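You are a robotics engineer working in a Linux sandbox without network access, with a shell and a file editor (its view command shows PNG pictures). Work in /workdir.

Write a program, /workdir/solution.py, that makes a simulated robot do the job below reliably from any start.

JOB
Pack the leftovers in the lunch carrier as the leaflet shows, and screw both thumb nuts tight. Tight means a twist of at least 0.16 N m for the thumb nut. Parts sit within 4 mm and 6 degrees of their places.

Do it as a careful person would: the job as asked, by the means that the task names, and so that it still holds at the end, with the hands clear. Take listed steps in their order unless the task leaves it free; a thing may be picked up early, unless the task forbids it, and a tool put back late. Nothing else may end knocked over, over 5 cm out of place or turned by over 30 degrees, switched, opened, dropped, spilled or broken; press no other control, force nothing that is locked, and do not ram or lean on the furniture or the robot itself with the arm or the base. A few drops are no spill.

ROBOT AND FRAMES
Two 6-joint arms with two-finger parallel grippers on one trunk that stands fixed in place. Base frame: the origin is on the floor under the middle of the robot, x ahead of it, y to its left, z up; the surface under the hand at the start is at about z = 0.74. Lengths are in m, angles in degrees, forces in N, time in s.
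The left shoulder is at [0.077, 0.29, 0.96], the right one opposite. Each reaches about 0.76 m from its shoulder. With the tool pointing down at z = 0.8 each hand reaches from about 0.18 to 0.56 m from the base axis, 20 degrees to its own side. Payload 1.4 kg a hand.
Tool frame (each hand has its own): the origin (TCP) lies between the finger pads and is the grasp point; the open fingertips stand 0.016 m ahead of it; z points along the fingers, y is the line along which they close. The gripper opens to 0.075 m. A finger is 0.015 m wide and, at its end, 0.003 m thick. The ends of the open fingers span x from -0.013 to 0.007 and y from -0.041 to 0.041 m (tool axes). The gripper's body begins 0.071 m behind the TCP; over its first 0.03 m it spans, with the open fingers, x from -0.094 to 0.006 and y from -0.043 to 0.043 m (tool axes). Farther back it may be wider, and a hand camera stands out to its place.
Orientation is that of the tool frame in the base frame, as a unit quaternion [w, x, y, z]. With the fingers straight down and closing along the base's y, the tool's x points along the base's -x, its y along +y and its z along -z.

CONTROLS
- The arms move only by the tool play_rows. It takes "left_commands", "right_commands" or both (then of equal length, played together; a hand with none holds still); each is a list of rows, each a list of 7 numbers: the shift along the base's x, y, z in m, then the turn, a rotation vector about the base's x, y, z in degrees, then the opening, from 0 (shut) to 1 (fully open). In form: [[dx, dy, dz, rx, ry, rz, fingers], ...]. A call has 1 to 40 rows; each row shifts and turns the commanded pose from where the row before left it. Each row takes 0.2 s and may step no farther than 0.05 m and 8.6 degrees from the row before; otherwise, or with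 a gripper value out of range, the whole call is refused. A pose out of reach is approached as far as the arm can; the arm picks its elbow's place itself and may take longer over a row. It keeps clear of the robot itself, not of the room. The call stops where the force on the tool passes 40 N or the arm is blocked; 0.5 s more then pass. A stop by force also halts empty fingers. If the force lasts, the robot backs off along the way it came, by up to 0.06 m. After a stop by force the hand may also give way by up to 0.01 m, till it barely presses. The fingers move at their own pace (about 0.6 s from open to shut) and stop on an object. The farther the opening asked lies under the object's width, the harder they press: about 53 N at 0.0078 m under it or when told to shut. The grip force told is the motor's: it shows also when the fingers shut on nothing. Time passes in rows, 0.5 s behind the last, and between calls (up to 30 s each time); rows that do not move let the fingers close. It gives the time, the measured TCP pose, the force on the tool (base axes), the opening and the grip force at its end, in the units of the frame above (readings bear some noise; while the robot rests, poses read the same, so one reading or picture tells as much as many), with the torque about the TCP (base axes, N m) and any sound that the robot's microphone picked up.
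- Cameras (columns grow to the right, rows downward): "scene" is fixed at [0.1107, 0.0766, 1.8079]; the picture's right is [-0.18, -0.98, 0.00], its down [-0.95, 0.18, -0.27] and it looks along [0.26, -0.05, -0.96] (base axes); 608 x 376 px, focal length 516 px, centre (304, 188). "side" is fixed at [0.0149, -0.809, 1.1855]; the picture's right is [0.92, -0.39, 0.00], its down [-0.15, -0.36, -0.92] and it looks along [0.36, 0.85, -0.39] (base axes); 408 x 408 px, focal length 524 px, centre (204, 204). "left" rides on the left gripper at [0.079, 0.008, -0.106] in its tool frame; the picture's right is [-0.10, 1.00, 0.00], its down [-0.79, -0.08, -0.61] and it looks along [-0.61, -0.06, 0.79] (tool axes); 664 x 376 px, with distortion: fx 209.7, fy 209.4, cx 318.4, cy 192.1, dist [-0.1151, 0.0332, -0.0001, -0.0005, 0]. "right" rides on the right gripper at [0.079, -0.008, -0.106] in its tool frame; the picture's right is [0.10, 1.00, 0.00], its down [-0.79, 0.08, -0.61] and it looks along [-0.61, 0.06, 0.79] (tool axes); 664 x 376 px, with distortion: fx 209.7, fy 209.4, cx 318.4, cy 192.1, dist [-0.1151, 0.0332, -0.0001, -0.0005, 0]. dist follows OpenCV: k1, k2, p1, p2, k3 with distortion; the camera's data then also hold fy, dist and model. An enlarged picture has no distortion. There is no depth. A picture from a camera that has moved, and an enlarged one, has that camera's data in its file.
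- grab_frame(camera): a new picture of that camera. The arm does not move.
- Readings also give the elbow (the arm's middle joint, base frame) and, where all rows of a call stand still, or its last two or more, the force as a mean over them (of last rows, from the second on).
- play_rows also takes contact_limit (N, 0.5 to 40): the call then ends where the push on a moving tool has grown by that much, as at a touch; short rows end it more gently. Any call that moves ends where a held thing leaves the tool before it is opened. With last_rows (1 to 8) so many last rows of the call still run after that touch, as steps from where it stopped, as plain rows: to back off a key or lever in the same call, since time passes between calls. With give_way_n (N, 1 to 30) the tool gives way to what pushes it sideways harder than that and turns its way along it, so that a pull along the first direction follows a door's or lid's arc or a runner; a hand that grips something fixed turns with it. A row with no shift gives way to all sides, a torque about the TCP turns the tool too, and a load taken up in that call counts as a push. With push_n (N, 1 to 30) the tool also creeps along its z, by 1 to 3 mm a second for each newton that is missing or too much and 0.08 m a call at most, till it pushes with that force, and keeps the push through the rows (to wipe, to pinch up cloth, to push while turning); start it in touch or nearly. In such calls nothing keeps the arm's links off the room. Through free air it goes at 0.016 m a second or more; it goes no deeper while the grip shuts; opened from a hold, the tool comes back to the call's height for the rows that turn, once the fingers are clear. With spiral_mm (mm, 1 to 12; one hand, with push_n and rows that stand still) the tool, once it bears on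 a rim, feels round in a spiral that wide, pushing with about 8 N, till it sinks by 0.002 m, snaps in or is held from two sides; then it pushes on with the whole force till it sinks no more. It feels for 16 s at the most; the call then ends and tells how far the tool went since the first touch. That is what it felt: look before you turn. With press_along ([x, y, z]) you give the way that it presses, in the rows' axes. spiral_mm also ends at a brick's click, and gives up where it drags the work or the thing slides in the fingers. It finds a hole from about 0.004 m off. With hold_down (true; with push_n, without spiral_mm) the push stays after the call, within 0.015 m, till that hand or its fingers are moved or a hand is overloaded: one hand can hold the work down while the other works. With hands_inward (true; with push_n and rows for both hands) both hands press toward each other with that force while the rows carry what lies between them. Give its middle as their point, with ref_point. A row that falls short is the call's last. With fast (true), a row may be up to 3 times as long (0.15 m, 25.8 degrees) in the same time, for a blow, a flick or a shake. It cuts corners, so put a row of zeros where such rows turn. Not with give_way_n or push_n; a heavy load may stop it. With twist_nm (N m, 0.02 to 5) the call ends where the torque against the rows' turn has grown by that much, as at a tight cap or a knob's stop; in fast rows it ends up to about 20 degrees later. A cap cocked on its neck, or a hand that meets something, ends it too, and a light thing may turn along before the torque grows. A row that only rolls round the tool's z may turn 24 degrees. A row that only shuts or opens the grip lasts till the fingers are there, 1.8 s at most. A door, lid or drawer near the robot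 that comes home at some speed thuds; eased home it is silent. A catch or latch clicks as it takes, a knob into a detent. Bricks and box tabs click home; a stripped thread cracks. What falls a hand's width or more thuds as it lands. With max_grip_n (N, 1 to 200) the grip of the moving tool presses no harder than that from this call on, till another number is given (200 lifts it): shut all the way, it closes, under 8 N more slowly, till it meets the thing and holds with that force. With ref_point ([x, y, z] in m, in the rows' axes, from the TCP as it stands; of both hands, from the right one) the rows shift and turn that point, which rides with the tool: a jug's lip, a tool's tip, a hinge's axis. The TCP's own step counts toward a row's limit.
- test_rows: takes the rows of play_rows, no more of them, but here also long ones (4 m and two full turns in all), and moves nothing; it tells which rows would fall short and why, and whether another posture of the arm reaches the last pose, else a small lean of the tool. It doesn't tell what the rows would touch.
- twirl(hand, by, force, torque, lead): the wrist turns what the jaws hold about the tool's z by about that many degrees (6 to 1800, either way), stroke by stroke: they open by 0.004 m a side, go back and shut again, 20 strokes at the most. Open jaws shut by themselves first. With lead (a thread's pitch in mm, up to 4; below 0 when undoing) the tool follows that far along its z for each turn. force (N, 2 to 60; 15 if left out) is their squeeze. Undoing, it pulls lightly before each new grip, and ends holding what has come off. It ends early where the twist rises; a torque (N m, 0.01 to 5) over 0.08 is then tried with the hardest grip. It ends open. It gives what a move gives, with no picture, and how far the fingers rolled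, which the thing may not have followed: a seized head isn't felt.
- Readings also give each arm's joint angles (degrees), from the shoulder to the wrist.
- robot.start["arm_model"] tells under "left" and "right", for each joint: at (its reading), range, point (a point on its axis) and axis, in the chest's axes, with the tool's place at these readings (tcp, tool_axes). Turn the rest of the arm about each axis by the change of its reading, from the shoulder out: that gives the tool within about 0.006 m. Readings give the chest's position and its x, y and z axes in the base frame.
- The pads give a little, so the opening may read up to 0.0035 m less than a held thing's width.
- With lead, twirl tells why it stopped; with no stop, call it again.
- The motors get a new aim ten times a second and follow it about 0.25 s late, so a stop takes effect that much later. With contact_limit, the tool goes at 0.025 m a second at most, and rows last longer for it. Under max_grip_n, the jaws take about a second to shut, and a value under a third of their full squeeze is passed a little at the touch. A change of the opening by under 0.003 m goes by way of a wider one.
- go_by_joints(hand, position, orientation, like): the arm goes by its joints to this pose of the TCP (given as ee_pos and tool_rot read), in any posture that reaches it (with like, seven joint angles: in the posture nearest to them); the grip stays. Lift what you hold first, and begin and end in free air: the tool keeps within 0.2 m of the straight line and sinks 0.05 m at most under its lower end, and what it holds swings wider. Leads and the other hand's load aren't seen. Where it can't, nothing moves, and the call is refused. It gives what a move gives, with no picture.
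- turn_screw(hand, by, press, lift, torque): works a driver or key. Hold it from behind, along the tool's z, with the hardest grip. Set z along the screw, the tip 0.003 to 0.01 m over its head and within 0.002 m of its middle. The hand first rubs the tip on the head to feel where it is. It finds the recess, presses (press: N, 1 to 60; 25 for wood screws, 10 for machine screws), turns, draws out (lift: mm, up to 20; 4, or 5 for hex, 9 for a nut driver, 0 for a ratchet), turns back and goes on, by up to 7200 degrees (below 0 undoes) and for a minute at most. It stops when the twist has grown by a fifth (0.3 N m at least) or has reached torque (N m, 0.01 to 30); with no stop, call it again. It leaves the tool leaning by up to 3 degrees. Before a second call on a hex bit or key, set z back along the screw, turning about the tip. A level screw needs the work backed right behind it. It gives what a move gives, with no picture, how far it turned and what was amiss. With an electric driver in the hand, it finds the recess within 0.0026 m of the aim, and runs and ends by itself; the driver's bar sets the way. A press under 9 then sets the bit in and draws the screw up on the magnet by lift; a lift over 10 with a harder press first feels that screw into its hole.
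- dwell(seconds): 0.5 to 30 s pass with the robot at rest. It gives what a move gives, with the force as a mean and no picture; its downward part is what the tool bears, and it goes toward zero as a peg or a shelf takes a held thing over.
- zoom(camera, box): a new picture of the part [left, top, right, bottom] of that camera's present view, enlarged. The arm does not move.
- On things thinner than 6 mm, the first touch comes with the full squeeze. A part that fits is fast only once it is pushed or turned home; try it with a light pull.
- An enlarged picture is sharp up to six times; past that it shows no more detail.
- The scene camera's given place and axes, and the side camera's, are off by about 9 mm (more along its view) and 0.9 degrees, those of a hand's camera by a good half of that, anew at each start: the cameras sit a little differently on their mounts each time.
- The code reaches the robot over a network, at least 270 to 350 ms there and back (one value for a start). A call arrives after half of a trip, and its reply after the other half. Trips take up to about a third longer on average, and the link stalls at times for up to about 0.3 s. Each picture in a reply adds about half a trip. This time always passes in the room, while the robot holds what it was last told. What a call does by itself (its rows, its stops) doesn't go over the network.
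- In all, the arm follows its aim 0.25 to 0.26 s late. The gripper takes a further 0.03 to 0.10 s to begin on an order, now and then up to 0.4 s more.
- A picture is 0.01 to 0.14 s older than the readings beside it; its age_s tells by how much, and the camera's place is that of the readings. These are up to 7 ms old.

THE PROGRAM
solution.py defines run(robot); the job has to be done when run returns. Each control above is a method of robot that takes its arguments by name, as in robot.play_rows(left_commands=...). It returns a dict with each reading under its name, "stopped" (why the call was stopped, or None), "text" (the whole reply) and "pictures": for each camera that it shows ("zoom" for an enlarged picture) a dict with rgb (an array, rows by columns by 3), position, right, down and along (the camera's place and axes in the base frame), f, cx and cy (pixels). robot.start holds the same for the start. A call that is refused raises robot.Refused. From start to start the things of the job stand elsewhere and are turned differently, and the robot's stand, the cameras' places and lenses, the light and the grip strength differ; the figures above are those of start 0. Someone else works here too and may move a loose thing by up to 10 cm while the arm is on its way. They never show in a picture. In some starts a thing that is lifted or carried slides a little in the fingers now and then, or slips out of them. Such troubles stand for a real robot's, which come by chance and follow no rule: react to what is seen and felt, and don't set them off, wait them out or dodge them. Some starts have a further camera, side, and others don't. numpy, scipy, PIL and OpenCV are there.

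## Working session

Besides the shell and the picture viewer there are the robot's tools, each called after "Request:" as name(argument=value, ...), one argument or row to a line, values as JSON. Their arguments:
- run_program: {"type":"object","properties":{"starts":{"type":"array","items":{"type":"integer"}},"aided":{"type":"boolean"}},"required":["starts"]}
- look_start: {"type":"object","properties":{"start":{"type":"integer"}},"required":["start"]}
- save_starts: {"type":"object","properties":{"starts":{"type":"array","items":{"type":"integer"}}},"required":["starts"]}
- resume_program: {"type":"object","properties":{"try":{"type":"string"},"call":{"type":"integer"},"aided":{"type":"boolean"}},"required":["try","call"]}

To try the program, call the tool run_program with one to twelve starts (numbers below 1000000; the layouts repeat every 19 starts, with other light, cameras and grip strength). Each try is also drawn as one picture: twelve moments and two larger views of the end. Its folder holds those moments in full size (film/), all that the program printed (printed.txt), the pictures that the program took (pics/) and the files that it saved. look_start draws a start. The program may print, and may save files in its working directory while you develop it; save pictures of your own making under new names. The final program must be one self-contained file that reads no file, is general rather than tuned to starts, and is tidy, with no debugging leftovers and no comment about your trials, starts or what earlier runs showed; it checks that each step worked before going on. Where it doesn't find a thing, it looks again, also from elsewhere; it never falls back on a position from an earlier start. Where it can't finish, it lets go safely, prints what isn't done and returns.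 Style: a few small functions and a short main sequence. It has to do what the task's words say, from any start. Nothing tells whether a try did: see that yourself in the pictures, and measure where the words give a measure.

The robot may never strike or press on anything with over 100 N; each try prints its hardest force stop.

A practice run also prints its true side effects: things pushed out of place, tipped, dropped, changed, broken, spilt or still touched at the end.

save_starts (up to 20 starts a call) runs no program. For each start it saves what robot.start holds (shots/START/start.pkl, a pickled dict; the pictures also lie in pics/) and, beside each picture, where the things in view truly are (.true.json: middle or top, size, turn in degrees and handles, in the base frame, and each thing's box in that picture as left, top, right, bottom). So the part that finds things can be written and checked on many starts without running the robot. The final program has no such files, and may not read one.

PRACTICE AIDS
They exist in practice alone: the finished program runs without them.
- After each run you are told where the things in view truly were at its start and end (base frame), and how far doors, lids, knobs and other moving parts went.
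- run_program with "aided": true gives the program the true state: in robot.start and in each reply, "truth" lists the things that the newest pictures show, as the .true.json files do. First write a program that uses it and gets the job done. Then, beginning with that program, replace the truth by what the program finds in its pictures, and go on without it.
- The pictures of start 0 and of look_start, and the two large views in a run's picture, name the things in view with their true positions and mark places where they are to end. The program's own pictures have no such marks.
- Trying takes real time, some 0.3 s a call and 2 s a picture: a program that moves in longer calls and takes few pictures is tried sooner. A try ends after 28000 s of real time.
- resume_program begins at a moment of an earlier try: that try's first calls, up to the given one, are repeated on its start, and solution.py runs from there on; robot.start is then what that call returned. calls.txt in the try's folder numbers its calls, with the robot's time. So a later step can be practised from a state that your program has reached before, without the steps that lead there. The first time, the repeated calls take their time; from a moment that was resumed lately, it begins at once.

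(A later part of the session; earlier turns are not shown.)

```bash
cd /workdir/src; wc -l *.py; cat build.sh; cat a_geo.py; cat e_plan.py
```

```text
  164 a_geo.py
  208 b_see.py
  213 c_arm.py
  110 d_find.py
   67 e_plan.py
  300 f_job.py
   19 g_main.py
    1 x0.py
   13 x1.py
   16 x2.py
   22 x3.py
   42 x4.py
   79 z_dev.py
   30 z_resume.py
 1284 total
#!/bin/bash
cd /workdir/src; ./mk.sh a_geo.py b_see.py c_arm.py d_find.py e_plan.py f_job.py z_dev.py "${@:-g_main.py}"
"""Packs a three-tier lunch carrier and screws its two thumb nuts tight."""
import copy
import itertools
from dataclasses import dataclass

import cv2
import numpy as np
from numpy.linalg import inv, norm
from scipy.ndimage import maximum_filter
from scipy.signal import fftconvolve
from scipy.spatial.transform import Rotation

DEG = np.pi / 180
TABLE = 0.74
ROD_X, ROD_TOP = 0.06, 0.163


class Trouble(Exception):
    """A step did not work."""


# Poses are 4 x 4 matrices.

def pose(place=(0, 0, 0), turn=(0, 0, 0)):
    T = np.eye(4)
    T[:3, :3] = cv2.Rodrigues(np.array(turn, float))[0]
    T[:3, 3] = place
    return T


def turn_of(T):
    return Rotation.from_matrix(T[:3, :3]).as_rotvec()


def yaw_of(T):
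    return np.arctan2(T[1, 0], T[0, 0])


def tilt_of(T):
    return np.arccos(min(T[2, 2], 1))


def spin(yaw):
    return pose(turn=[0, 0, yaw])


def raised(T, height):
    return pose([0, 0, height]) @ T


def apply(T, points):
    return np.asarray(points, float) @ T[:3, :3].T + T[:3, 3]


def adjoint(T):
    R = T[:3, :3]
    return np.block([[R, np.cross(T[:3, 3], R.T).T], [np.zeros((3, 3)), R]])


def box(xs, ys, zs):
    return np.array(list(itertools.product(xs, ys, zs)))


def grip_at(place, heading, lean):
    """The tool pose with the fingertips at this place, pointing down and leaning toward the heading (degrees)."""
    return pose(place, [0, 0, heading * DEG]) @ pose(turn=[0, np.pi - lean * DEG, 0]) @ pose([0.001, 0, -0.009])


def spread(shift, turn):
    """Standard deviations of a pose, from millimetres and degrees."""
    return np.r_[np.ones(3) * shift / 1000, np.ones(3) * turn * DEG]


# The parts are made of cylinders, with the foot at z = 0 and the ears along x.

class Cylinder:
    def __init__(self, radius, low, high, at=pose(), rings=(), foot=True):
        self.radius, self.low, self.high, self.at = np.ones(2) * radius, low, high, at
        self.inverse = inv(at)
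        circles = [(self.radius, high)] + [(self.radius, low)] * foot + [(np.ones(2) * r, high) for r in rings]
        self.circles = [self.circle(r, z) for r, z in circles]

    @staticmethod
    def circle(r, z):
        a = np.linspace(0, 2 * np.pi, int(14 + 1300 * r[0]), endpoint=False)
        return np.c_[r[0] * np.cos(a), r[1] * np.sin(a), z + 0 * a]

    def outline(self, eye):
        """Points of the edges as seen from the eye, and beside each a second one along its edge."""
        points = list(self.circles)
        along = [np.roll(c, 1, 0) - np.roll(c, -1, 0) for c in points]
        x, y = apply(self.inverse, eye)[:2] / self.radius
        if np.hypot(x, y) > 1.02 and self.high - self.low > 0.009:
            for a in np.arctan2(y, x) + np.arccos(1 / np.hypot(x, y)) * np.array([-1, 1]):
                z = np.arange(self.low + 0.002, self.high - 0.001, 0.003)
                points.append(np.c_[np.tile(self.radius * [np.cos(a), np.sin(a)], (len(z), 1)), z])
                along.append(np.tile([0, 0, 0.003], (len(z), 1)))
        points = np.vstack(points)
        return apply(self.at, np.stack([points, points + 0.02 * np.vstack(along)], 1))

    def hides(self, points, eye, grow):
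        p = apply(self.inverse, points)
        d = apply(self.inverse, eye) - p + 1e-9
        q, v = p[:, :2] / (self.radius + grow), d[:, :2] / (self.radius + grow)
        a, b = (v * v).sum(1), (q * v).sum(1)
        root = np.sqrt(np.maximum(b * b - a * ((q * q).sum(1) - 1), 0))
        t = np.sort([(self.low - grow - p[:, 2]) / d[:, 2], (self.high + grow - p[:, 2]) / d[:, 2]], axis=0)
        return np.maximum((-b - root) / a, t[0]).clip(0) < np.minimum((-b + root) / a, t[1]).clip(None, 1)

    def distance(self, points):
        p = apply(self.inverse, points)
        side = (norm(p[:, :2] / self.radius, axis=1) - 1) * self.radius.min()
        end = np.maximum(p[:, 2] - self.high, self.low - p[:, 2])
        return np.where(end > 0, np.hypot(side.clip(0), end), side)


def pair(*size, x=ROD_X, **more):
    return [Cylinder(*size, pose([side * x, 0, 0]), **more) for side in (-1, 1)]


@dataclass(eq=False)
class Kind:
    name: str
    solids: list        # seen from above, a part is known by the top rim of the first one
    grips: list         # tool poses in the part's frame, the most wanted first
    opening: float      # of the fingers on their way to the part
    width: float        # of the fingers when they hold it
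    mass: float
    hues: tuple = None
    round: bool = False


def tier(name, hues):
    solids = [Cylinder(0.048, 0.0007, 0.044, rings=[0.0458])] + pair(0.0087, 0.029, 0.035, rings=[0.0046])
    grips = [grip_at([0, y, 0.036], 0, lean) for lean in (20, 30, 10, 40) for y in (-0.047, 0.047)]
    return Kind(name, solids, grips, 0.022, 0.004, 0.3, hues)


RED, YELLOW, GREEN = tier('red tier', (-35, 22)), tier('yellow tier', (26, 75)), tier('green tier', (85, 175))
FRAME = Kind('frame', [Cylinder((0.073, 0.056), 0, 0.0075)] + pair(0.0029, 0.008, 0.162, foot=False),
             [grip_at([-ROD_X, 0, 0.112], heading, lean) for lean in (20, 30) for heading in (80, -80, 60, -60)],
             0.045, 0.0056, 0.87)
LID = Kind('lid', [Cylinder(0.048, 0.012, 0.014, rings=[0.041]), Cylinder(0.044, 0, 0.012),
                   Cylinder(0.0085, 0.012, 0.0139, foot=False)],
           [grip_at([0, 0, 0.012], 0, lean) for lean in (10, 20, 30, 0, 40)], 0.04, 0.0164, 0.06, round=True)
COVER = Kind('cover', [Cylinder(0.048, 0, 0.0045), Cylinder(0.0074, -0.02, 0.02, pose([0, 0, 0.0363], [0, np.pi / 2, 0]))]
             + pair(0.0087, 0, 0.0055, rings=[0.0045]) + pair(0.0024, 0.0045, 0.034, x=0.023, foot=False),
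             [grip_at([0, 0, 0.029], 0, lean) for lean in (10, 20, 30, 0, 40)], 0.04, 0.014, 0.1)
NUT = Kind('nut', [Cylinder(0.0127, 0.005, 0.016, rings=[0.0032])],
           [grip_at([0, 0, 0.0115], 0, lean) for lean in (0, 10, 20, 30, 40)], 0.038, 0.024, 0.03, (20, 65), round=True)

# Corners of a finger in the tool frame, y counted outward from its pad.
FINGER = np.array([[0.0066, 0, 0.0145], [0.0066, 0.0025, 0.0145], [0.0066, 0.0073, -0.0122],
                   [0.0066, 0.0214, -0.0458], [-0.0057, 0, 0.0145], [-0.0353, 0.001, -0.02],
                   [-0.095, 0, -0.055], [0.0066, 0, -0.06], [0.0066, 0.027, -0.06], [-0.0057, 0.0025, 0.0145]])


def fingers(width):
    return [(FINGER + [0, width / 2, 0]) * [1, side, 1] for side in (-1, 1)]


def finger_outline(width):
    t = np.linspace(0.05, 0.95, 12)[:, None, None] + np.array([[0], [0.01]])
    return np.vstack([f[a] + t * (f[b] - f[a]) for f in fingers(width) for a, b in ((1, 2), (2, 3), (0, 4), (4, 5))])


# Planning: which arm takes a body, by which grip, and where on the table there is room.

HAND = np.vstack([box(np.linspace(-0.094, 0.006, 11), np.linspace(-0.043, 0.043, 10), [-0.062, -0.1]),
                  box(np.linspace(0.02, 0.1, 9), [-0.015, 0, 0.015], [-0.1]),
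                  box(np.linspace(-0.1, 0.012, 7), np.linspace(-0.06, 0.06, 7), [-0.15, -0.2])])
HOVER = 0.05


def ease(arm, body, place, grip):
    """Above 0 where the arm has this grip on the body at this place with room to spare; about 1 at the best."""
    tool = place @ grip
    margin = arm.margin(tool)
    if margin < 0 or (margin := min(margin, arm.margin(raised(tool, HOVER)))) < 0:
        return -1
    edges = [(f[:, None] + f).reshape(-1, 3) / 2 for f in fingers(body.kind.opening)]
    points = apply(tool, np.vstack([HAND, *edges]))
    obstacles = [b for b in arm.world.bodies if b is not body and (b.kind is FRAME or norm((b.pose() - place)[:2, 3]) > 0.02)]
    room = min(clearance(points, obstacles), arm.world.room_behind(points))
    return min(margin / (12 * DEG), (room - 0.002) / 0.016, 1) + 0.1 * min(margin / (40 * DEG), 1)


def best_turn(arm, body, place, grip):
    """The ease and the angle of the best among the turns that leave the body as it is."""
    turns = np.arange(0, 360, 15 if body.kind.round else 180) * DEG
    return max((ease(arm, body, place @ spin(turn), grip), turn) for turn in turns)


def ways_to_take(arms, body):
    ways = []
    for arm, (rank, grip) in itertools.product(arms, enumerate(body.kind.grips)):
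        taking, turn = best_turn(arm, body, body.pose(), grip)
        if taking > 0.2:
            ways.append((taking, rank, arm, grip, turn))
    if not ways:
        raise Trouble(f'no hand gets at the {body}')
    return ways


def choose(ways, body, end):
    """The best arm, grip and turn about the end pose for taking the body there, or None."""
    plans = []
    for taking, rank, arm, grip, turn in ways:
        giving, end_turn = best_turn(arm, body, end, grip)
        if giving > 0.2:
            quality = min(taking, giving) + 0.1 * (taking + giving) - 0.03 * rank
            plans.append((quality, (arm, spin(turn) @ grip, spin(end_turn - turn))))
    return max(plans, key=lambda plan: plan[0], default=(0, None))[1]


def choose_stroke(arms, nut):
    """The best arm to turn the nut, and its grips along a quarter turn clockwise."""
    plans = []
    for arm, lean in itertools.product(arms, (30, 38)):
        grips = [grip_at([0, 0, 0.013], heading, lean) for heading in np.arange(450, -1, -7.5)]
        eases = [ease(arm, nut, nut.pose(), grip) for grip in grips[::2]]
        plans += [(min(eases[i:i + 7]) - lean / 80, arm, grips[2 * i:2 * i + 13]) for i in range(24)]
    quality, arm, grips = max(plans, key=lambda plan: plan[0])
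    if quality < -0.3:
        raise Trouble('no hand has room to turn the nut')
    return arm, grips


def comfort(arms, place):
    """How well both arms work across the rods of a frame at this place."""
    return min(max(arm.margin(place @ grip_at([0, 0, 0.19], heading, 30)) for heading in (-90, 90)) for arm in arms)
```

```bash
cd /workdir/src; cat f_job.py; cat g_main.py
```

```text
# The job.

RESTING = spread([0.5, 0.5, 0], [0, 0, 0.3]), spread([6, 6, 0], [0, 0, 4])
LYING = spread([3, 3, 0.2], [0.1, 0.1, 3]), spread([8, 8, 1], [1, 1, 8])
HELD = spread(1, 1), spread(5, 6)
ON_ROD = spread([0.1, 0.1, 0.7], 0.1), spread([0.3, 0.3, 3], 1)
NUT_SEAT, THREAD_START, PITCH = 0.1495, 0.155, 0.0008
TIGHT = 0.16


class Job(World):
    def __init__(self, robot):
        super().__init__()
        self.arms = [Arm(self, robot, hand) for hand in ('left', 'right')]
        self.scene = Camera(self, robot, 'scene')
        self.bodies = [Node(self, None, UNSEEN, ON_TABLE, kind) for kind in (RED, YELLOW, GREEN, COVER, LID, LID, FRAME, NUT, NUT)]
        self.frame, self.packed, self.first_place, self.table = self.bodies[6], [], None, None

    def carrier(self):
        return [self.frame] + [body for body in self.bodies if body.parent is self.frame]

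    def room_behind(self, points):
        """How far the points stay from the leaflet, which leans back behind the frame's first place."""
        x, y, z = (points - self.first_place).T
        return np.maximum(0.075 + 0.3 * z - x, np.maximum(np.abs(y) - 0.29, z - 0.32)).min()

    def make_way(self, arm=None):
        for other in self.arms:
            if other is not arm:
                other.park()

    def survey(self):
        """Finds what lies on the table: from above, and what is missing then with the hand cameras."""
        self.make_way()
        pictures = [self.scene.shoot(box([0.25, 0.64], [y - 0.22, y + 0.22], [TABLE])) for y in (-0.3, 0.03, 0.36)]
        loose = [body for body in self.bodies if not body.parent]
        if len(self.carrier()) > 1 and self.track(pictures[1], self.carrier(), RESTING):
            loose.remove(self.frame)
        missing = locate(self, pictures, loose)
        for arm in self.arms:
            views = [(0.24, -10, 10), (0.1, -80, 20), (0.38, 30, 10), (0.05, -30, 0)]
            for number, (y, heading, lean) in enumerate(views):
                if missing or (self.table is None and number < 2):
                    arm.move(arm.nearest(grip_at([0.36, arm.side * y, CLEAR], arm.side * heading, lean)))
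                    missing = self.look_round(arm, missing)
            arm.park()
        if self.frame in missing:
            raise Trouble('the frame is not to be seen')
        if self.table is None:
            points = np.vstack([extent(body) for body in self.bodies if body not in missing])[:, :2]
            self.first_place, self.table = self.frame.pose()[:3, 3], (points.min(0), points.max(0))

    def look_round(self, arm, missing):
        """Learns the errors of the arm from the bodies that its camera shows, and seeks the missing ones."""
        arm.find_fingers()
        picture, eye = arm.shoot(), arm.camera.pose()[:3, 3]
        known = [body for body in self.bodies if body not in missing]
        for body in sorted(known, key=lambda b: -len(self.visible(b, picture)) / norm(b.pose()[:3, 3] - eye)):
            self.observe(picture, [body], least=0.45)
        return locate(self, [picture], missing)

    def see(self, arm, body, doubts, with_carrier=False):
        others = [b for b in self.carrier() if b is not body and with_carrier]
        picture = arm.shoot([body] + others)
        if not self.track(picture, [body], doubts):
            raise Trouble(f'the {body} is not where it was')
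        if others and not self.track(picture, others, RESTING):
            raise Trouble('the frame is not where it was')

    def approach(self, arm, body, grip, doubts):
        """Brings the open fingers round the body."""
        self.make_way(arm)
        arm.opening = body.kind.opening
        arm.travel(raised(body.pose() @ grip, HOVER))
        for height, within in ((HOVER, 0.006), (0.024, 0.002)):
            arm.settle(raised(body.pose() @ grip, height), within, 0.15)
            self.see(arm, body, doubts, body.parent is self.frame)
        arm.move(body.pose() @ grip, 0.03, quiver=True)
        note('at grip', arm, body, body.pose() @ grip)

    def pick(self, arm, body, grip):
        self.approach(arm, body, grip, HELD if body.parent else LYING)
        arm.grip(0)
        if not arm.holds(body):
            raise Trouble(f'the fingers missed the {body}')
        if not body.parent:
            arm.home = body.pose()
        body.attach(arm.tool, inv(arm.tool.pose()) @ body.pose(), spread(3, 5))
        arm.load = body
        arm.move(raised(arm.tool.pose(), 0.03), 0.05)
        self.see(arm, body, HELD)
        note('lifted', arm, body, error=grip @ body.offset())

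    def carry(self, arm, body, goal):
        """Takes the held body over everything else to a stop above the goal."""
        tool = goal @ inv(body.offset())
        arm.travel(tool, tool[2, 3] - goal[2, 3] + TABLE + (0.055 if body is self.frame else ROD_TOP + 0.018))

    def set_down(self, arm, body, goal, parent=None):
        arm.load = None
        arm.move(raised(goal, -0.002) @ inv(body.offset()), 0.025, quiver=True)
        arm.grip(body.kind.opening)
        body.attach(parent, inv(parent.pose()) @ goal if parent else goal, spread(0, 0))
        arm.move(arm.nearest(raised(arm.tool.pose(), HOVER)), 0.08)
        self.see(arm, body, (spread(2, 2), spread(6, 6)), bool(parent))
        note('released', arm, body, error=inv(goal) @ body.pose())

    def put_on_table(self, arm, body, goal):
        self.carry(arm, body, goal)
        arm.settle(raised(goal, 0.015) @ inv(body.offset()), 0.004, 0.12)
        self.see(arm, body, HELD)
        self.set_down(arm, body, goal)

    def shift(self, body, places):
        """Moves the body to the first of the places that a hand can take it to."""
        ways = ways_to_take(self.arms, body)
        for place in itertools.islice(places, 25):
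            if plan := choose(ways, body, place):
                arm, grip, turn = plan
                log('shift', body, arm.hand, np.round(place[:2, 3], 3), round(np.degrees(np.arccos(-grip[2, 2]))))
                self.pick(arm, body, grip)
                return self.put_on_table(arm, body, place @ turn)
        raise Trouble(f'there is no room for the {body}')

    def free_places(self, body, carrier_place):
        """Places on the table that are clear of the other bodies and of the carrier's, the nearest first."""
        others = [b for b in self.bodies if b is not body]
        carrier = Node(World(), None, carrier_place, spread(0, 0), FRAME)
        size, start = body.solids[0].radius[0], body.pose()
        spots = box(*(np.arange(low + size, high - size, 0.015) for low, high in zip(*self.table)), [TABLE])
        for spot in sorted(spots, key=lambda spot: norm(spot - start[:3, 3])):
            place = pose(spot, [0, 0, yaw_of(start)])
            if gap(body.kind, place, others) > 0.02 and gap(body.kind, place, [carrier]) > 0.045 and self.room_behind(spot[None]) > size + 0.03:
                yield place

    def in_the_way(self, place):
        others = [body for body in self.bodies if body is not self.frame]
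        return [body for body in others if gap(FRAME, place, [body]) < (0.03 if body.kind is NUT else 0.015)]

    def fetch_frame(self):
        """Brings the empty frame to where both arms work well, unless it stands there."""
        if len(self.carrier()) > 1 or comfort(self.arms, self.frame.pose()) > 18 * DEG:
            return
        spots = box(np.arange(self.table[0][0] + 0.05, self.first_place[0] + 0.001, 0.01), np.arange(-0.04, 0.061, 0.01), [TABLE])
        places = [T for T in (pose(spot, [0, 0, -np.pi / 2]) for spot in spots) if comfort(self.arms, T) > 28 * DEG]
        if not places:
            raise Trouble('there is no room for the frame')
        place = min(places, key=lambda T: len(self.in_the_way(T)) + norm((T - self.frame.pose())[:2, 3]))
        for body in self.in_the_way(place):
            self.shift(body, self.free_places(body, place))
        self.shift(self.frame, [place])

    def miss(self, body, seat):
        """How far the body is off a seat in the frame: sideways (tilt and turn count too) and in height."""
        error = inv(self.frame.pose() @ seat) @ body.pose()
        return norm(error[:2, 3]) + 0.05 * norm(turn_of(error)[:2 if body.kind.round else 3]), error[2, 3]

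    def align(self, arm, body, seat, within):
        for _ in range(4):
            arm.settle(self.frame.pose() @ seat @ inv(body.offset()), within)
            self.see(arm, body, HELD, True)
            note('align', arm, body, error=inv(self.frame.pose() @ seat) @ body.pose())
            if self.miss(body, seat)[0] < within:
                return

    def lower(self, arm, body, seat, press=0):
        """Lowers the held body toward a seat, and tells whether it got there."""
        error = arm.move(self.frame.pose() @ raised(seat, -press) @ inv(body.offset()), 0.025, quiver=True)
        self.see(arm, body, HELD, True)
        note('lower', arm, body, error=inv(self.frame.pose() @ seat) @ body.pose())
        aside, high = self.miss(body, seat)
        if aside < 0.006 and high < (0.003 if press else 0.006):
            arm.bias = arm.bias + 0.3 * error * (not press)
            return True
        return False

    def enter(self, arm, body, seat):
        """Gets the held body onto its rods, or a lid into its tier; gives its height over the seat."""
        mouth = {LID: 0.012, COVER: ROD_TOP - seat[2, 3], NUT: ROD_TOP - seat[2, 3]}.get(body.kind, ROD_TOP - seat[2, 3] - 0.029)
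        height = max(mouth - 0.014, 0)
        for nudge in np.array([(0, 0), (0, 0), (1, 0), (-1, 0), (0, 1), (0, -1), (2, 0), (-2, 0)]) * 0.0013:
            heading = spin(yaw_of(inv(self.frame.pose()) @ arm.tool.pose()))
            aim = pose(apply(heading, [*nudge, 0])) @ seat
            self.align(arm, body, raised(aim, mouth + 0.007), 0.0015)
            if self.lower(arm, body, raised(aim, height), 0.004 * (height == 0)):
                return height
            arm.move(raised(arm.tool.pose(), 0.016), 0.03)
        raise Trouble(f'the {body} does not go in')

    def next_part(self, kind, seat):
        parts = [body for body in self.bodies if body.kind is kind and body not in self.packed and body.pose()[2, 3] > 0]
        if not parts:
            raise Trouble(f'the {kind.name} is not to be seen')
        return min(parts, key=lambda body: norm((body.pose() - self.frame.pose() @ seat)[:3, 3]))

    def pack(self, kind, seat):
        """Takes a part of this kind to its seat in the frame."""
        self.fetch_frame()
        body = self.next_part(kind, seat)
        plan = choose(ways_to_take(self.arms, body), body, self.frame.pose() @ seat)
        if not plan:
            raise Trouble(f'no hand can take the {body} to the frame')
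        arm, grip, turn = plan
        log('pack', body, arm.hand, np.round(grip[:3, 3], 3), round(np.degrees(np.arccos(-grip[2, 2]))))
        self.pick(arm, body, grip)
        seat = seat @ turn
        above = raised(seat, ROD_TOP + 0.015 - seat[2, 3])
        self.carry(arm, body, self.frame.pose() @ above)
        self.align(arm, body, above, 0.003)
        height = self.enter(arm, body, seat)
        while height > 0.005:
            height = max(height - 0.055, 0.005)
            if not self.lower(arm, body, raised(seat, height)):
                raise Trouble(f'the {body} sticks on the rods')
        self.set_down(arm, body, self.frame.pose() @ seat, self.frame)
        aside, high = self.miss(body, seat)
        if aside > 0.005 or abs(high) > 0.003:
            raise Trouble(f'the {body} does not sit right')
        if kind is NUT:
            body.attach(self.frame, seat @ inv(turn), spread([0.2, 0.2, 1], 0.2))
        self.packed.append(body)

    def play_of(self, nut):
        """The gap between the nut and the cover's ear."""
        cover = next(body for body in self.packed if body.kind is COVER)
        return (inv(cover.pose()) @ nut.pose())[2, 3] - 0.0052

    def stroke(self, arm, nut, grips, force, twist):
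        """Turns the nut a quarter turn and goes back; tells whether it ran free all the way."""
        free = arm.swing([raised(nut.pose() @ grip, -0.001) for grip in grips], 0, max_grip_n=force, twist_nm=twist)
        tell('fwd ', arm, nut)
        if not arm.holds(nut):
            raise Trouble('the fingers missed the nut')
        reached = min(range(len(grips)), key=lambda i: norm(nut.pose() @ grips[i] - arm.tool.pose()))
        nut.local = raised(nut.local, -PITCH / 4 * reached / (len(grips) - 1))
        if not free:
            return reached
        arm.swing([nut.pose() @ grip for grip in grips[max(reached, 1)::-1]], NUT.opening)
        arm.bias = arm.bias + 0.5 * (arm.solve(nut.pose() @ grips[0]) - arm.links.q)
        tell('back', arm, nut)

    def screw(self, number, play):
        nut = [body for body in self.packed if body.kind is NUT][number]
        arm, grips = choose_stroke(self.arms, nut)
        log('screw', arm.hand, round(np.degrees(np.arccos(-grips[0][2, 2]))))
        self.approach(arm, nut, grips[0], ON_ROD)
        for count in range(45):
            if count % 4 == 0:
                self.see(arm, nut, ON_ROD, True)
                note('play %.1f' % (1000 * self.play_of(nut)), arm, nut)
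            if self.play_of(nut) < play:
                break
            reached = self.stroke(arm, nut, grips, 15, 0.1)
            if reached is not None:
                self.creep(arm, nut, grips, reached)
                break
        arm.grip(NUT.opening)
        arm.move(arm.nearest(raised(arm.tool.pose(), HOVER)), 0.08)

    def creep(self, arm, nut, grips, reached):
        arm.swing([nut.pose() @ grip for grip in grips[max(reached, 1)::-1]], NUT.opening)
        arm.settle(nut.pose() @ grips[0])
        arm.grip(0, 40)
        tell('hard', arm, nut)
        for k in range(1, 30):
            arm.swing([nut.pose() @ spin(-a * DEG) @ grips[0] for a in (1.5 * k - 1.5, 1.5 * k)], 0)
            tell('c%4.1f' % (1.5 * k), arm, nut)
            if arm.twist > 0.42:
                break

    def let_go(self):
        """Puts back what a hand still holds, and takes the hands away."""
        for arm in self.arms:
            body = next((b for b in self.bodies if b.parent is arm.tool), None)
            if body and arm.holds(body):
                arm.load = body
                try:
                    self.put_on_table(arm, body, pose([*arm.home[:2, 3], TABLE], [0, 0, yaw_of(arm.home)]))
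                except Trouble:
                    pass
            if body and body.parent is arm.tool:
                body.attach(None, body.pose(), ON_TABLE)
            arm.load = None
            if arm.opening == 0:
                arm.grip(min(arm.width + 0.018, 0.075))
        self.make_way()

    def attempt(self, step, *arguments):
        """Does a step; after a trouble it lets go, looks at everything anew and tries again."""
        for tries_left in (3, 2, 1, 0):
            try:
                return step(*arguments)
            except Trouble as trouble:
                print('Trouble:', trouble)
                self.let_go()
                if not tries_left:
                    raise
                self.survey()


def run(robot):
    robot = Recorder(robot)
    job = CTX['job'] = Job(robot)
    stack = [(RED, 0.0095), (LID, 0.0415), (YELLOW, 0.055), (LID, 0.087), (GREEN, 0.1005), (COVER, 0.1443)]
    steps = [('finding the parts', job.survey)]
    steps += [(f'packing the {kind.name}', job.pack, kind, pose([0, 0, z])) for kind, z in stack]
    steps += [('putting on a nut', job.pack, NUT, pose([x, 0, THREAD_START])) for x in (-ROD_X, ROD_X)]
    steps += [('running down', job.screw, 0, 0.0013), ('tightening', job.screw, 1, -1), ('tightening', job.screw, 0, -1)]
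    try:
        for number, (name, *step) in enumerate(steps):
            checkpoint(job, name)
            job.attempt(*step)
        job.make_way()
    except Trouble as trouble:
        print('Not done:', name, trouble)
    finally:
        dev_dump()
```

```bash
cd /workdir/src; cat b_see.py; cat d_find.py
```

```text
# Seeing: one Kalman filter holds the poses of the parts and the errors of the arms and cameras.

def edge_field(image, blur):
    """Edges as complex numbers: the size is the contrast, the angle twice that of the gradient."""
    smooth = cv2.GaussianBlur(image, (0, 0), blur)
    g = (cv2.Sobel(smooth, -1, 1, 0) + 1j * cv2.Sobel(smooth, -1, 0, 1)) * (max(blur, 1) / 8)
    field = (g * g).sum(2)
    return (field / np.sqrt(np.abs(field) + 1e-9)).astype(np.complex64)


def soften(contrast):
    return contrast / (np.abs(contrast) + 0.04)


def sample(image, pixels):
    return cv2.remap(image, pixels.astype(np.float32), None, cv2.INTER_LINEAR)


class Picture:
    def __init__(self, data, camera):
        self.rgb, self.camera = data['rgb'], camera
        self.size = np.array(self.rgb.shape[1::-1])
        self.focal = np.array([data['f'], data.get('fy', data['f'])])
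        self.centre = np.array([data['cx'], data['cy']]) - 0.5
        self.lens = data.get('dist', (0, 0))
        self.log = np.log(self.rgb.astype(np.float32) + 25)
        self.clear = np.pad(np.ones(self.size[::-1] - 6, np.uint8), 3)
        edges = edge_field(self.log, 0.8)
        self.fields = {0: np.dstack([edges.real, edges.imag])}

    def project(self, points, view=None):
        p = apply(inv(self.camera.pose() if view is None else view), points)
        u = p[..., :2] / np.maximum(p[..., 2:], 1e-3)
        r = np.minimum((u * u).sum(-1, keepdims=True), 4)
        return u * (1 + self.lens[0] * r + self.lens[1] * r * r) * self.focal + self.centre

    def shows(self, pixels):
        x, y = np.moveaxis(np.clip(pixels, 0, self.size - 1).astype(int), -1, 0)
        return self.clear[y, x] > 0

    def contrast(self, pixels, normals, blur=0):
        """Strength of the edges across the normals (one for each row of pixels); with a blur, their share nearby."""
        if blur not in self.fields:
            self.fields[blur] = cv2.GaussianBlur(self.fields[0] / (norm(self.fields[0], axis=2)[..., None] + 0.04), (0, 0), blur)
        field, twice = sample(self.fields[blur], pixels), (normals @ [1, 1j])[:, None] ** 2
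        return field[..., 0] * twice.real + field[..., 1] * twice.imag

    def nearest_edges(self, pixels, normals, reach):
        """For each pixel the offset of the likeliest edge along its normal, and a weight."""
        steps = np.linspace(-2.5, 2.5, int(np.clip(10 * reach, 15, 61)) | 1) * reach
        e = self.contrast(pixels[:, None] + steps[:, None] * normals[:, None], normals).clip(0)
        before, here, after = e[:, :-2], e[:, 1:-1], e[:, 2:]
        bend = np.minimum(before - 2 * here + after, -1e-9)
        offsets = steps[1:-1] + (steps[1] - steps[0]) * np.clip((before - after) / bend / 2, -1, 1)
        weights = ((here >= before) & (here > after)) * soften(here) * np.exp(-0.5 * (offsets / reach) ** 2)
        return (offsets * weights ** 3).sum(1) / ((weights ** 3).sum(1) + 1e-12), weights.max(1)


class Node:
    """A pose on a parent's, with six errors in the filter."""

    def __init__(self, world, parent, local, doubt, kind=None):
        self.world, self.kind, self.solids = world, kind, kind.solids if kind else []
        self.slot = slice(len(world.x), len(world.x) + 6)
        world.x, world.P = np.pad(world.x, (0, 6)), np.pad(world.P, (0, 6))
        self.attach(parent, local, doubt)

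    def __str__(self):
        return self.kind.name

    def attach(self, parent, local, doubt):
        self.parent, self.local = parent, local
        self.forget(0, doubt)

    def forget(self, keep, doubt):
        """Keeps only a share of what is known about the errors, and adds new doubt."""
        self.world.x[self.slot] *= keep
        self.world.P[self.slot] *= keep
        self.world.P[:, self.slot] *= keep
        self.world.P[self.slot, self.slot] += np.diag(doubt ** 2)

    def offset(self):
        x = self.world.x[self.slot]
        return self.local @ pose(x[:3], x[3:])

    def pose(self):
        return self.parent.pose() @ self.offset() if self.parent else self.offset()

    def twists(self):
        return adjoint(self.pose())

    def jacobian(self):
        J = self.parent.jacobian() if self.parent else np.zeros((6, len(self.world.x)))
        J[:, self.slot] = self.twists()
        return J


class World:
    def __init__(self):
        self.x, self.P, self.bodies = np.zeros(0), np.zeros((0, 0)), []

    def visible(self, body, picture, among=None):
        """The part of the body's outline that the picture shows, in the body's frame."""
        T, eye = body.pose(), picture.camera.pose()[:3, 3]
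        edges = np.vstack([solid.outline(apply(inv(T), eye)) for solid in body.solids])
        edges = edges[picture.shows(picture.project(apply(T, edges[:, 0])))]
        for other in [body] + [b for b in (self.bodies if among is None else among) if b is not body]:
            back = inv(other.pose())
            for solid in other.solids:
                grow = -0.0002 if other is body else 0.0005
                edges = edges[~solid.hides(apply(back @ T, edges[:, 0]), apply(back, eye), grow)]
        return edges

    def linearise(self, picture, outlines):
        """Pixels and normals of the outlines, how the errors move the pixels, and the pixels per metre."""
        view, sway, parts = picture.camera.pose(), picture.camera.jacobian(), []
        for body, edges in outlines.items():
            points = apply(body.pose(), edges)
            pixels, ahead = np.moveaxis(picture.project(points, view), 1, 0)
            normals = (ahead - pixels)[:, ::-1] * [1, -1] / (norm(ahead - pixels, axis=1)[:, None] + 1e-12)
            slope = (picture.project(points[:, :1] + 1e-5 * np.eye(3), view) - pixels[:, None]).swapaxes(1, 2) / 1e-5
            J = np.dstack([slope, np.cross(points[:, :1], slope)]) @ (body.jacobian() - sway)
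            parts.append((pixels, normals, J, norm(slope[:, 0], axis=1)))
        return [np.concatenate(column) for column in zip(*parts)]

    def guesses(self, picture, outlines, within, finest):
        """A few states that bring the outlines near edges, bred from random ones on ever sharper pictures."""
        pixels, normals, J, scale = self.linearise(picture, outlines)
        few = slice(None, None, len(pixels) // 150 + 1)
        pixels, normals, J = pixels[few], normals[few], J[few]
        root = np.linalg.cholesky(self.P + 1e-12 * np.eye(len(self.P)))
        _, sizes, ways = np.linalg.svd((J @ root).reshape(-1, len(root)) / np.sqrt(len(pixels)), full_matrices=False)
        ways = root @ ways[:6].T * np.minimum(within * np.median(scale) / (sizes[:6] + 1e-9), 1)
        moves = J @ ways
        sizes = np.sqrt((moves ** 2).sum(1).mean(0)) + 1e-9
        random = np.random.default_rng(0)
        z = random.normal(0, 1.4, (1500, 6))
        for blur in np.geomspace(max(sizes[0] / 2, 1.5 * finest), 1.5 * finest, 6):
            score = picture.contrast(pixels[:, None] + (moves @ z.T).swapaxes(1, 2), normals, np.ceil(blur)).mean(0)
            best = z[np.argsort(0.004 * (z * z).sum(1) * np.abs(score).max() - score)[:60]]
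            z = best.repeat(12, 0) + random.normal(0, 1, (720, 6)) * np.minimum(0.8 * blur / sizes, 0.7)
        kept = [np.zeros(6)]
        for guess in best:
            if min(norm((guess - other) * sizes) for other in kept) > 2.5 * finest:
                kept.append(guess)
        return [self.x + ways @ guess for guess in kept[:4]]

    def refine(self, picture, outlines, prior, finest):
        """Draws the outlines onto the nearest edges; gives the match, the state and its covariance."""
        for reach in np.array([3, 3, 2.5, 2, 2, 1.5, 1.5, 1, 1, 1]) * finest:
            pixels, normals, J, _ = self.linearise(picture, outlines)
            J = (J * normals[..., None]).sum(1)
            offsets, weights = picture.nearest_edges(pixels, normals, reach)
            pull = J.T * (weights / reach) ** 2 / 4
            P = np.linalg.solve(np.eye(len(prior)) + self.P @ pull @ J, self.P)
            self.x = prior + P @ pull @ (offsets + J @ (self.x - prior))
        near = pixels[:, None] + finest * np.array([[-0.5], [0], [0.5]]) * normals[:, None]
        match = soften(picture.contrast(near, normals).max(1)).mean()
        surprise = (self.x - prior) @ np.linalg.solve(self.P + 1e-12 * np.eye(len(P)), self.x - prior)
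        return match - 0.002 * surprise, self.x, (P + P.T) / 2

    def fit(self, picture, outlines, least=0.3, within=0.02):
        """Fits the outlines to the picture, keeps the result if it matches well, and gives the match (0 to 1)."""
        if sum(map(len, outlines.values())) < 15:
            return 0
        prior, results = self.x, []
        finest = max(0.0003 * np.median(self.linearise(picture, outlines)[3]), 0.8)
        for self.x in self.guesses(picture, outlines, within, finest):
            results.append(self.refine(picture, outlines, prior, finest))
        match, x, P = max(results, key=lambda result: result[0])
        self.x, self.P = (x, P) if match >= least else (prior, self.P)
        return match

    def observe(self, picture, bodies, among=None, **options):
        return self.fit(picture, {body: self.visible(body, picture, among) for body in bodies}, **options)

    def track(self, picture, bodies, doubts):
        """Whether the bodies are seen, when the first has moved a little or else somewhat more."""
        for doubt, least in zip(doubts, (0.6, 0.5)):
            bodies[0].forget(1, doubt)
            if self.observe(picture, bodies, least=least) >= least:
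                return True
        return False


class Camera(Node):
    def __init__(self, world, robot, name, tool=None):
        data = robot.start['pictures'][name]
        view = pose(data['position'])
        view[:3, :3] = Rotation.from_matrix(np.c_[data['right'], data['down'], data['along']]).as_matrix()
        if tool:
            super().__init__(world, tool, inv(tool.pose()) @ view, spread(4, 0.4))
        else:
            super().__init__(world, None, view, spread([6, 6, 10], 0.6))
        self.robot, self.name, self.whole = robot, name, Picture(data, self)

    def shoot(self, points=None):
        """A new picture, enlarged to what it has to show."""
        if points is None:
            return Picture(self.robot.grab_frame(camera=self.name)['pictures'][self.name], self)
        size = self.whole.size
        pixels = np.clip(self.whole.project(points).reshape(-1, 2), 0, size)
        half = size * np.clip((np.ptp(pixels, axis=0) / size).max() + 0.05, 0.25, 0.998) / 2
        middle = np.clip((pixels.min(0) + pixels.max(0)) / 2, half + 0.1, size - half - 0.1)
        box = np.r_[middle - half, middle + half].tolist()
        return Picture(self.robot.zoom(camera=self.name, box=box)['pictures']['zoom'], self)


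# Finding: rims are sought in the picture as it would look from straight above.

GRID = np.stack(np.meshgrid(np.arange(0.18, 0.72, 0.001), np.arange(-0.53, 0.6, 0.001), indexing='ij'), -1)
LEAST_MATCH = {FRAME: 0.35, NUT: 0.6}
UNSEEN = pose([0, 0, -10])
ON_TABLE = spread([30, 30, 0.2], [0.1, 0.1, 5])


def rim_places(picture, solid):
    """The likeliest poses on the table for a body with this top rim."""
    pixels = picture.project(np.dstack([GRID, np.full(GRID.shape[:2], TABLE + solid.high)]))
    field = soften(edge_field(sample(picture.log, pixels), 1.2)) * picture.shows(pixels)
    yaws = np.arange(0, np.pi, 12 * DEG if np.ptp(solid.radius) else np.pi)
    scores, half = [], int(solid.radius[0] * 1000) + 5
    for yaw in yaws:
        z = (np.arange(-half, half + 1)[:, None] + 1j * np.arange(-half, half + 1)) / 1000 / np.exp(1j * yaw) + 1e-9
        u, v = z.real / solid.radius[0], z.imag / solid.radius[1]
        ring = np.exp(-0.5 * ((np.hypot(u, v) - 1) * solid.radius[1] / 0.0008) ** 2)
        normal = np.angle(u / solid.radius[0] + 1j * v / solid.radius[1]) + yaw
        scores.append(-fftconvolve(field, ring * np.exp(2j * normal) / ring.sum(), 'same').real)
    best = np.max(scores, axis=0)
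    peaks = np.argwhere((best == maximum_filter(best, 25)) & (best > 0.2))
    peaks = sorted(map(tuple, peaks), key=lambda peak: -best[peak])[:8]
    return [pose([*GRID[peak], TABLE], [0, 0, yaws[np.argmax([s[peak] for s in scores])]]) for peak in peaks]


def colour_fits(picture, kind, T):
    if not kind.hues:
        return True
    ring = apply(T, Cylinder.circle([0.009] * 2, 0.016) if kind is NUT else Cylinder.circle([0.046] * 2, 0.038))
    far_side = ring[(ring - T[:3, 3])[:, :2] @ (T - picture.camera.pose())[:2, 3] >= 0]
    colour = np.median(sample(picture.rgb, picture.project(far_side)[None]), axis=1, keepdims=True)
    hue, saturation, _ = cv2.cvtColor(np.float32(colour / 255), cv2.COLOR_RGB2HSV)[0, 0]
    low, high = kind.hues
    return (hue - low) % 360 < high - low and saturation > 0.2


def best_yaw(trial, body, picture):
    def match(yaw):
        body.local = start @ spin(yaw)
        edges = trial.visible(body, picture)
        edges = edges[norm(edges[:, 0, :2], axis=1) > 0.05]
        if len(edges) < 10:
            return 0
        pixels, normals, _, _ = trial.linearise(picture, {body: edges})
        return picture.contrast(pixels[:, None], normals, 1).sum() / (len(edges) + 30)

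    start = body.local
    coarse = max(np.arange(0, 180, 3) * DEG, key=match)
    return start @ spin(max(coarse + np.arange(-1, 2) * DEG, key=match))


def sightings(picture, kind, taken):
    """Match, pose and picture for each free place where the picture may show a body of this shape."""
    for T in rim_places(picture, kind.solids[0]):
        rim = picture.project(apply(T, kind.solids[0].circles[0]))
        if picture.shows(rim).mean() < 0.8 or overlaps(kind, T, taken):
            continue
        trial, view = World(), copy.copy(picture)
        view.camera = Node(trial, None, picture.camera.pose(), spread(0, 0))
        body = Node(trial, None, T, spread([3, 3, 0.2], [0.1, 0.1, 4]), kind)
        if not kind.round:
            body.solids = kind.solids[:1]
            if trial.observe(view, [body], least=0) < LEAST_MATCH.get(kind, 0.45) - 0.1:
                continue
            body.attach(None, body.pose(), spread([1, 1, 0.2], [0.1, 0.1, 2]))
            body.solids = kind.solids
            body.local = best_yaw(trial, body, view)
        match = trial.observe(view, [body], least=0)
        if match > LEAST_MATCH.get(kind, 0.45):
            yield match * picture.shows(picture.project(extent(body))).mean() ** 2, body.pose(), picture


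def clearance(points, bodies):
    """The least distance from the points to the bodies."""
    return min([solid.distance(apply(inv(body.pose()), points)).min() for body in bodies for solid in body.solids] + [1])


def gap(kind, T, bodies):
    """The room between the bodies and the footprint of a body of this kind at T."""
    points = np.vstack([apply(T @ s.at, s.circles[0][::2] * share) for s in kind.solids for share in ([1, 1, 1], [0.5, 0.5, 1])])
    return min(clearance(points * [1, 1, 0] + [0, 0, TABLE + z], bodies) for z in (0.004, 0.013, 0.032))


def overlaps(kind, T, bodies):
    return clearance([T[:3, 3] + [0, 0, 0.005]], bodies) < kind.solids[0].radius.min() - 0.01


def locate(world, pictures, bodies):
    """Seeks the bodies on the table and gives those that were not found."""
    for body in bodies:
        body.attach(None, UNSEEN, ON_TABLE)
    taken, seen, found = [body for body in world.bodies if body not in bodies], {}, {}
    for body in bodies:
        if body.kind not in seen:
            seen[body.kind] = [s for picture in pictures for s in sightings(picture, body.kind, taken)]
        for _, T, picture in sorted(seen[body.kind], key=lambda s: -s[0]):
            if colour_fits(picture, body.kind, T) and not overlaps(body.kind, T, taken):
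                body.attach(None, T, ON_TABLE)
                taken.append(body)
                found[body] = picture
                break
    outlines = {body: world.visible(body, picture, taken) for body, picture in found.items()}
    for picture in pictures:
        world.fit(picture, {b: outlines[b] for b in found if found[b] is picture}, least=0, within=0.001)
    for body in found:
        body.forget(1, spread([1, 1, 0], [0, 0, 3]))
    return [body for body in bodies if body not in found]
```

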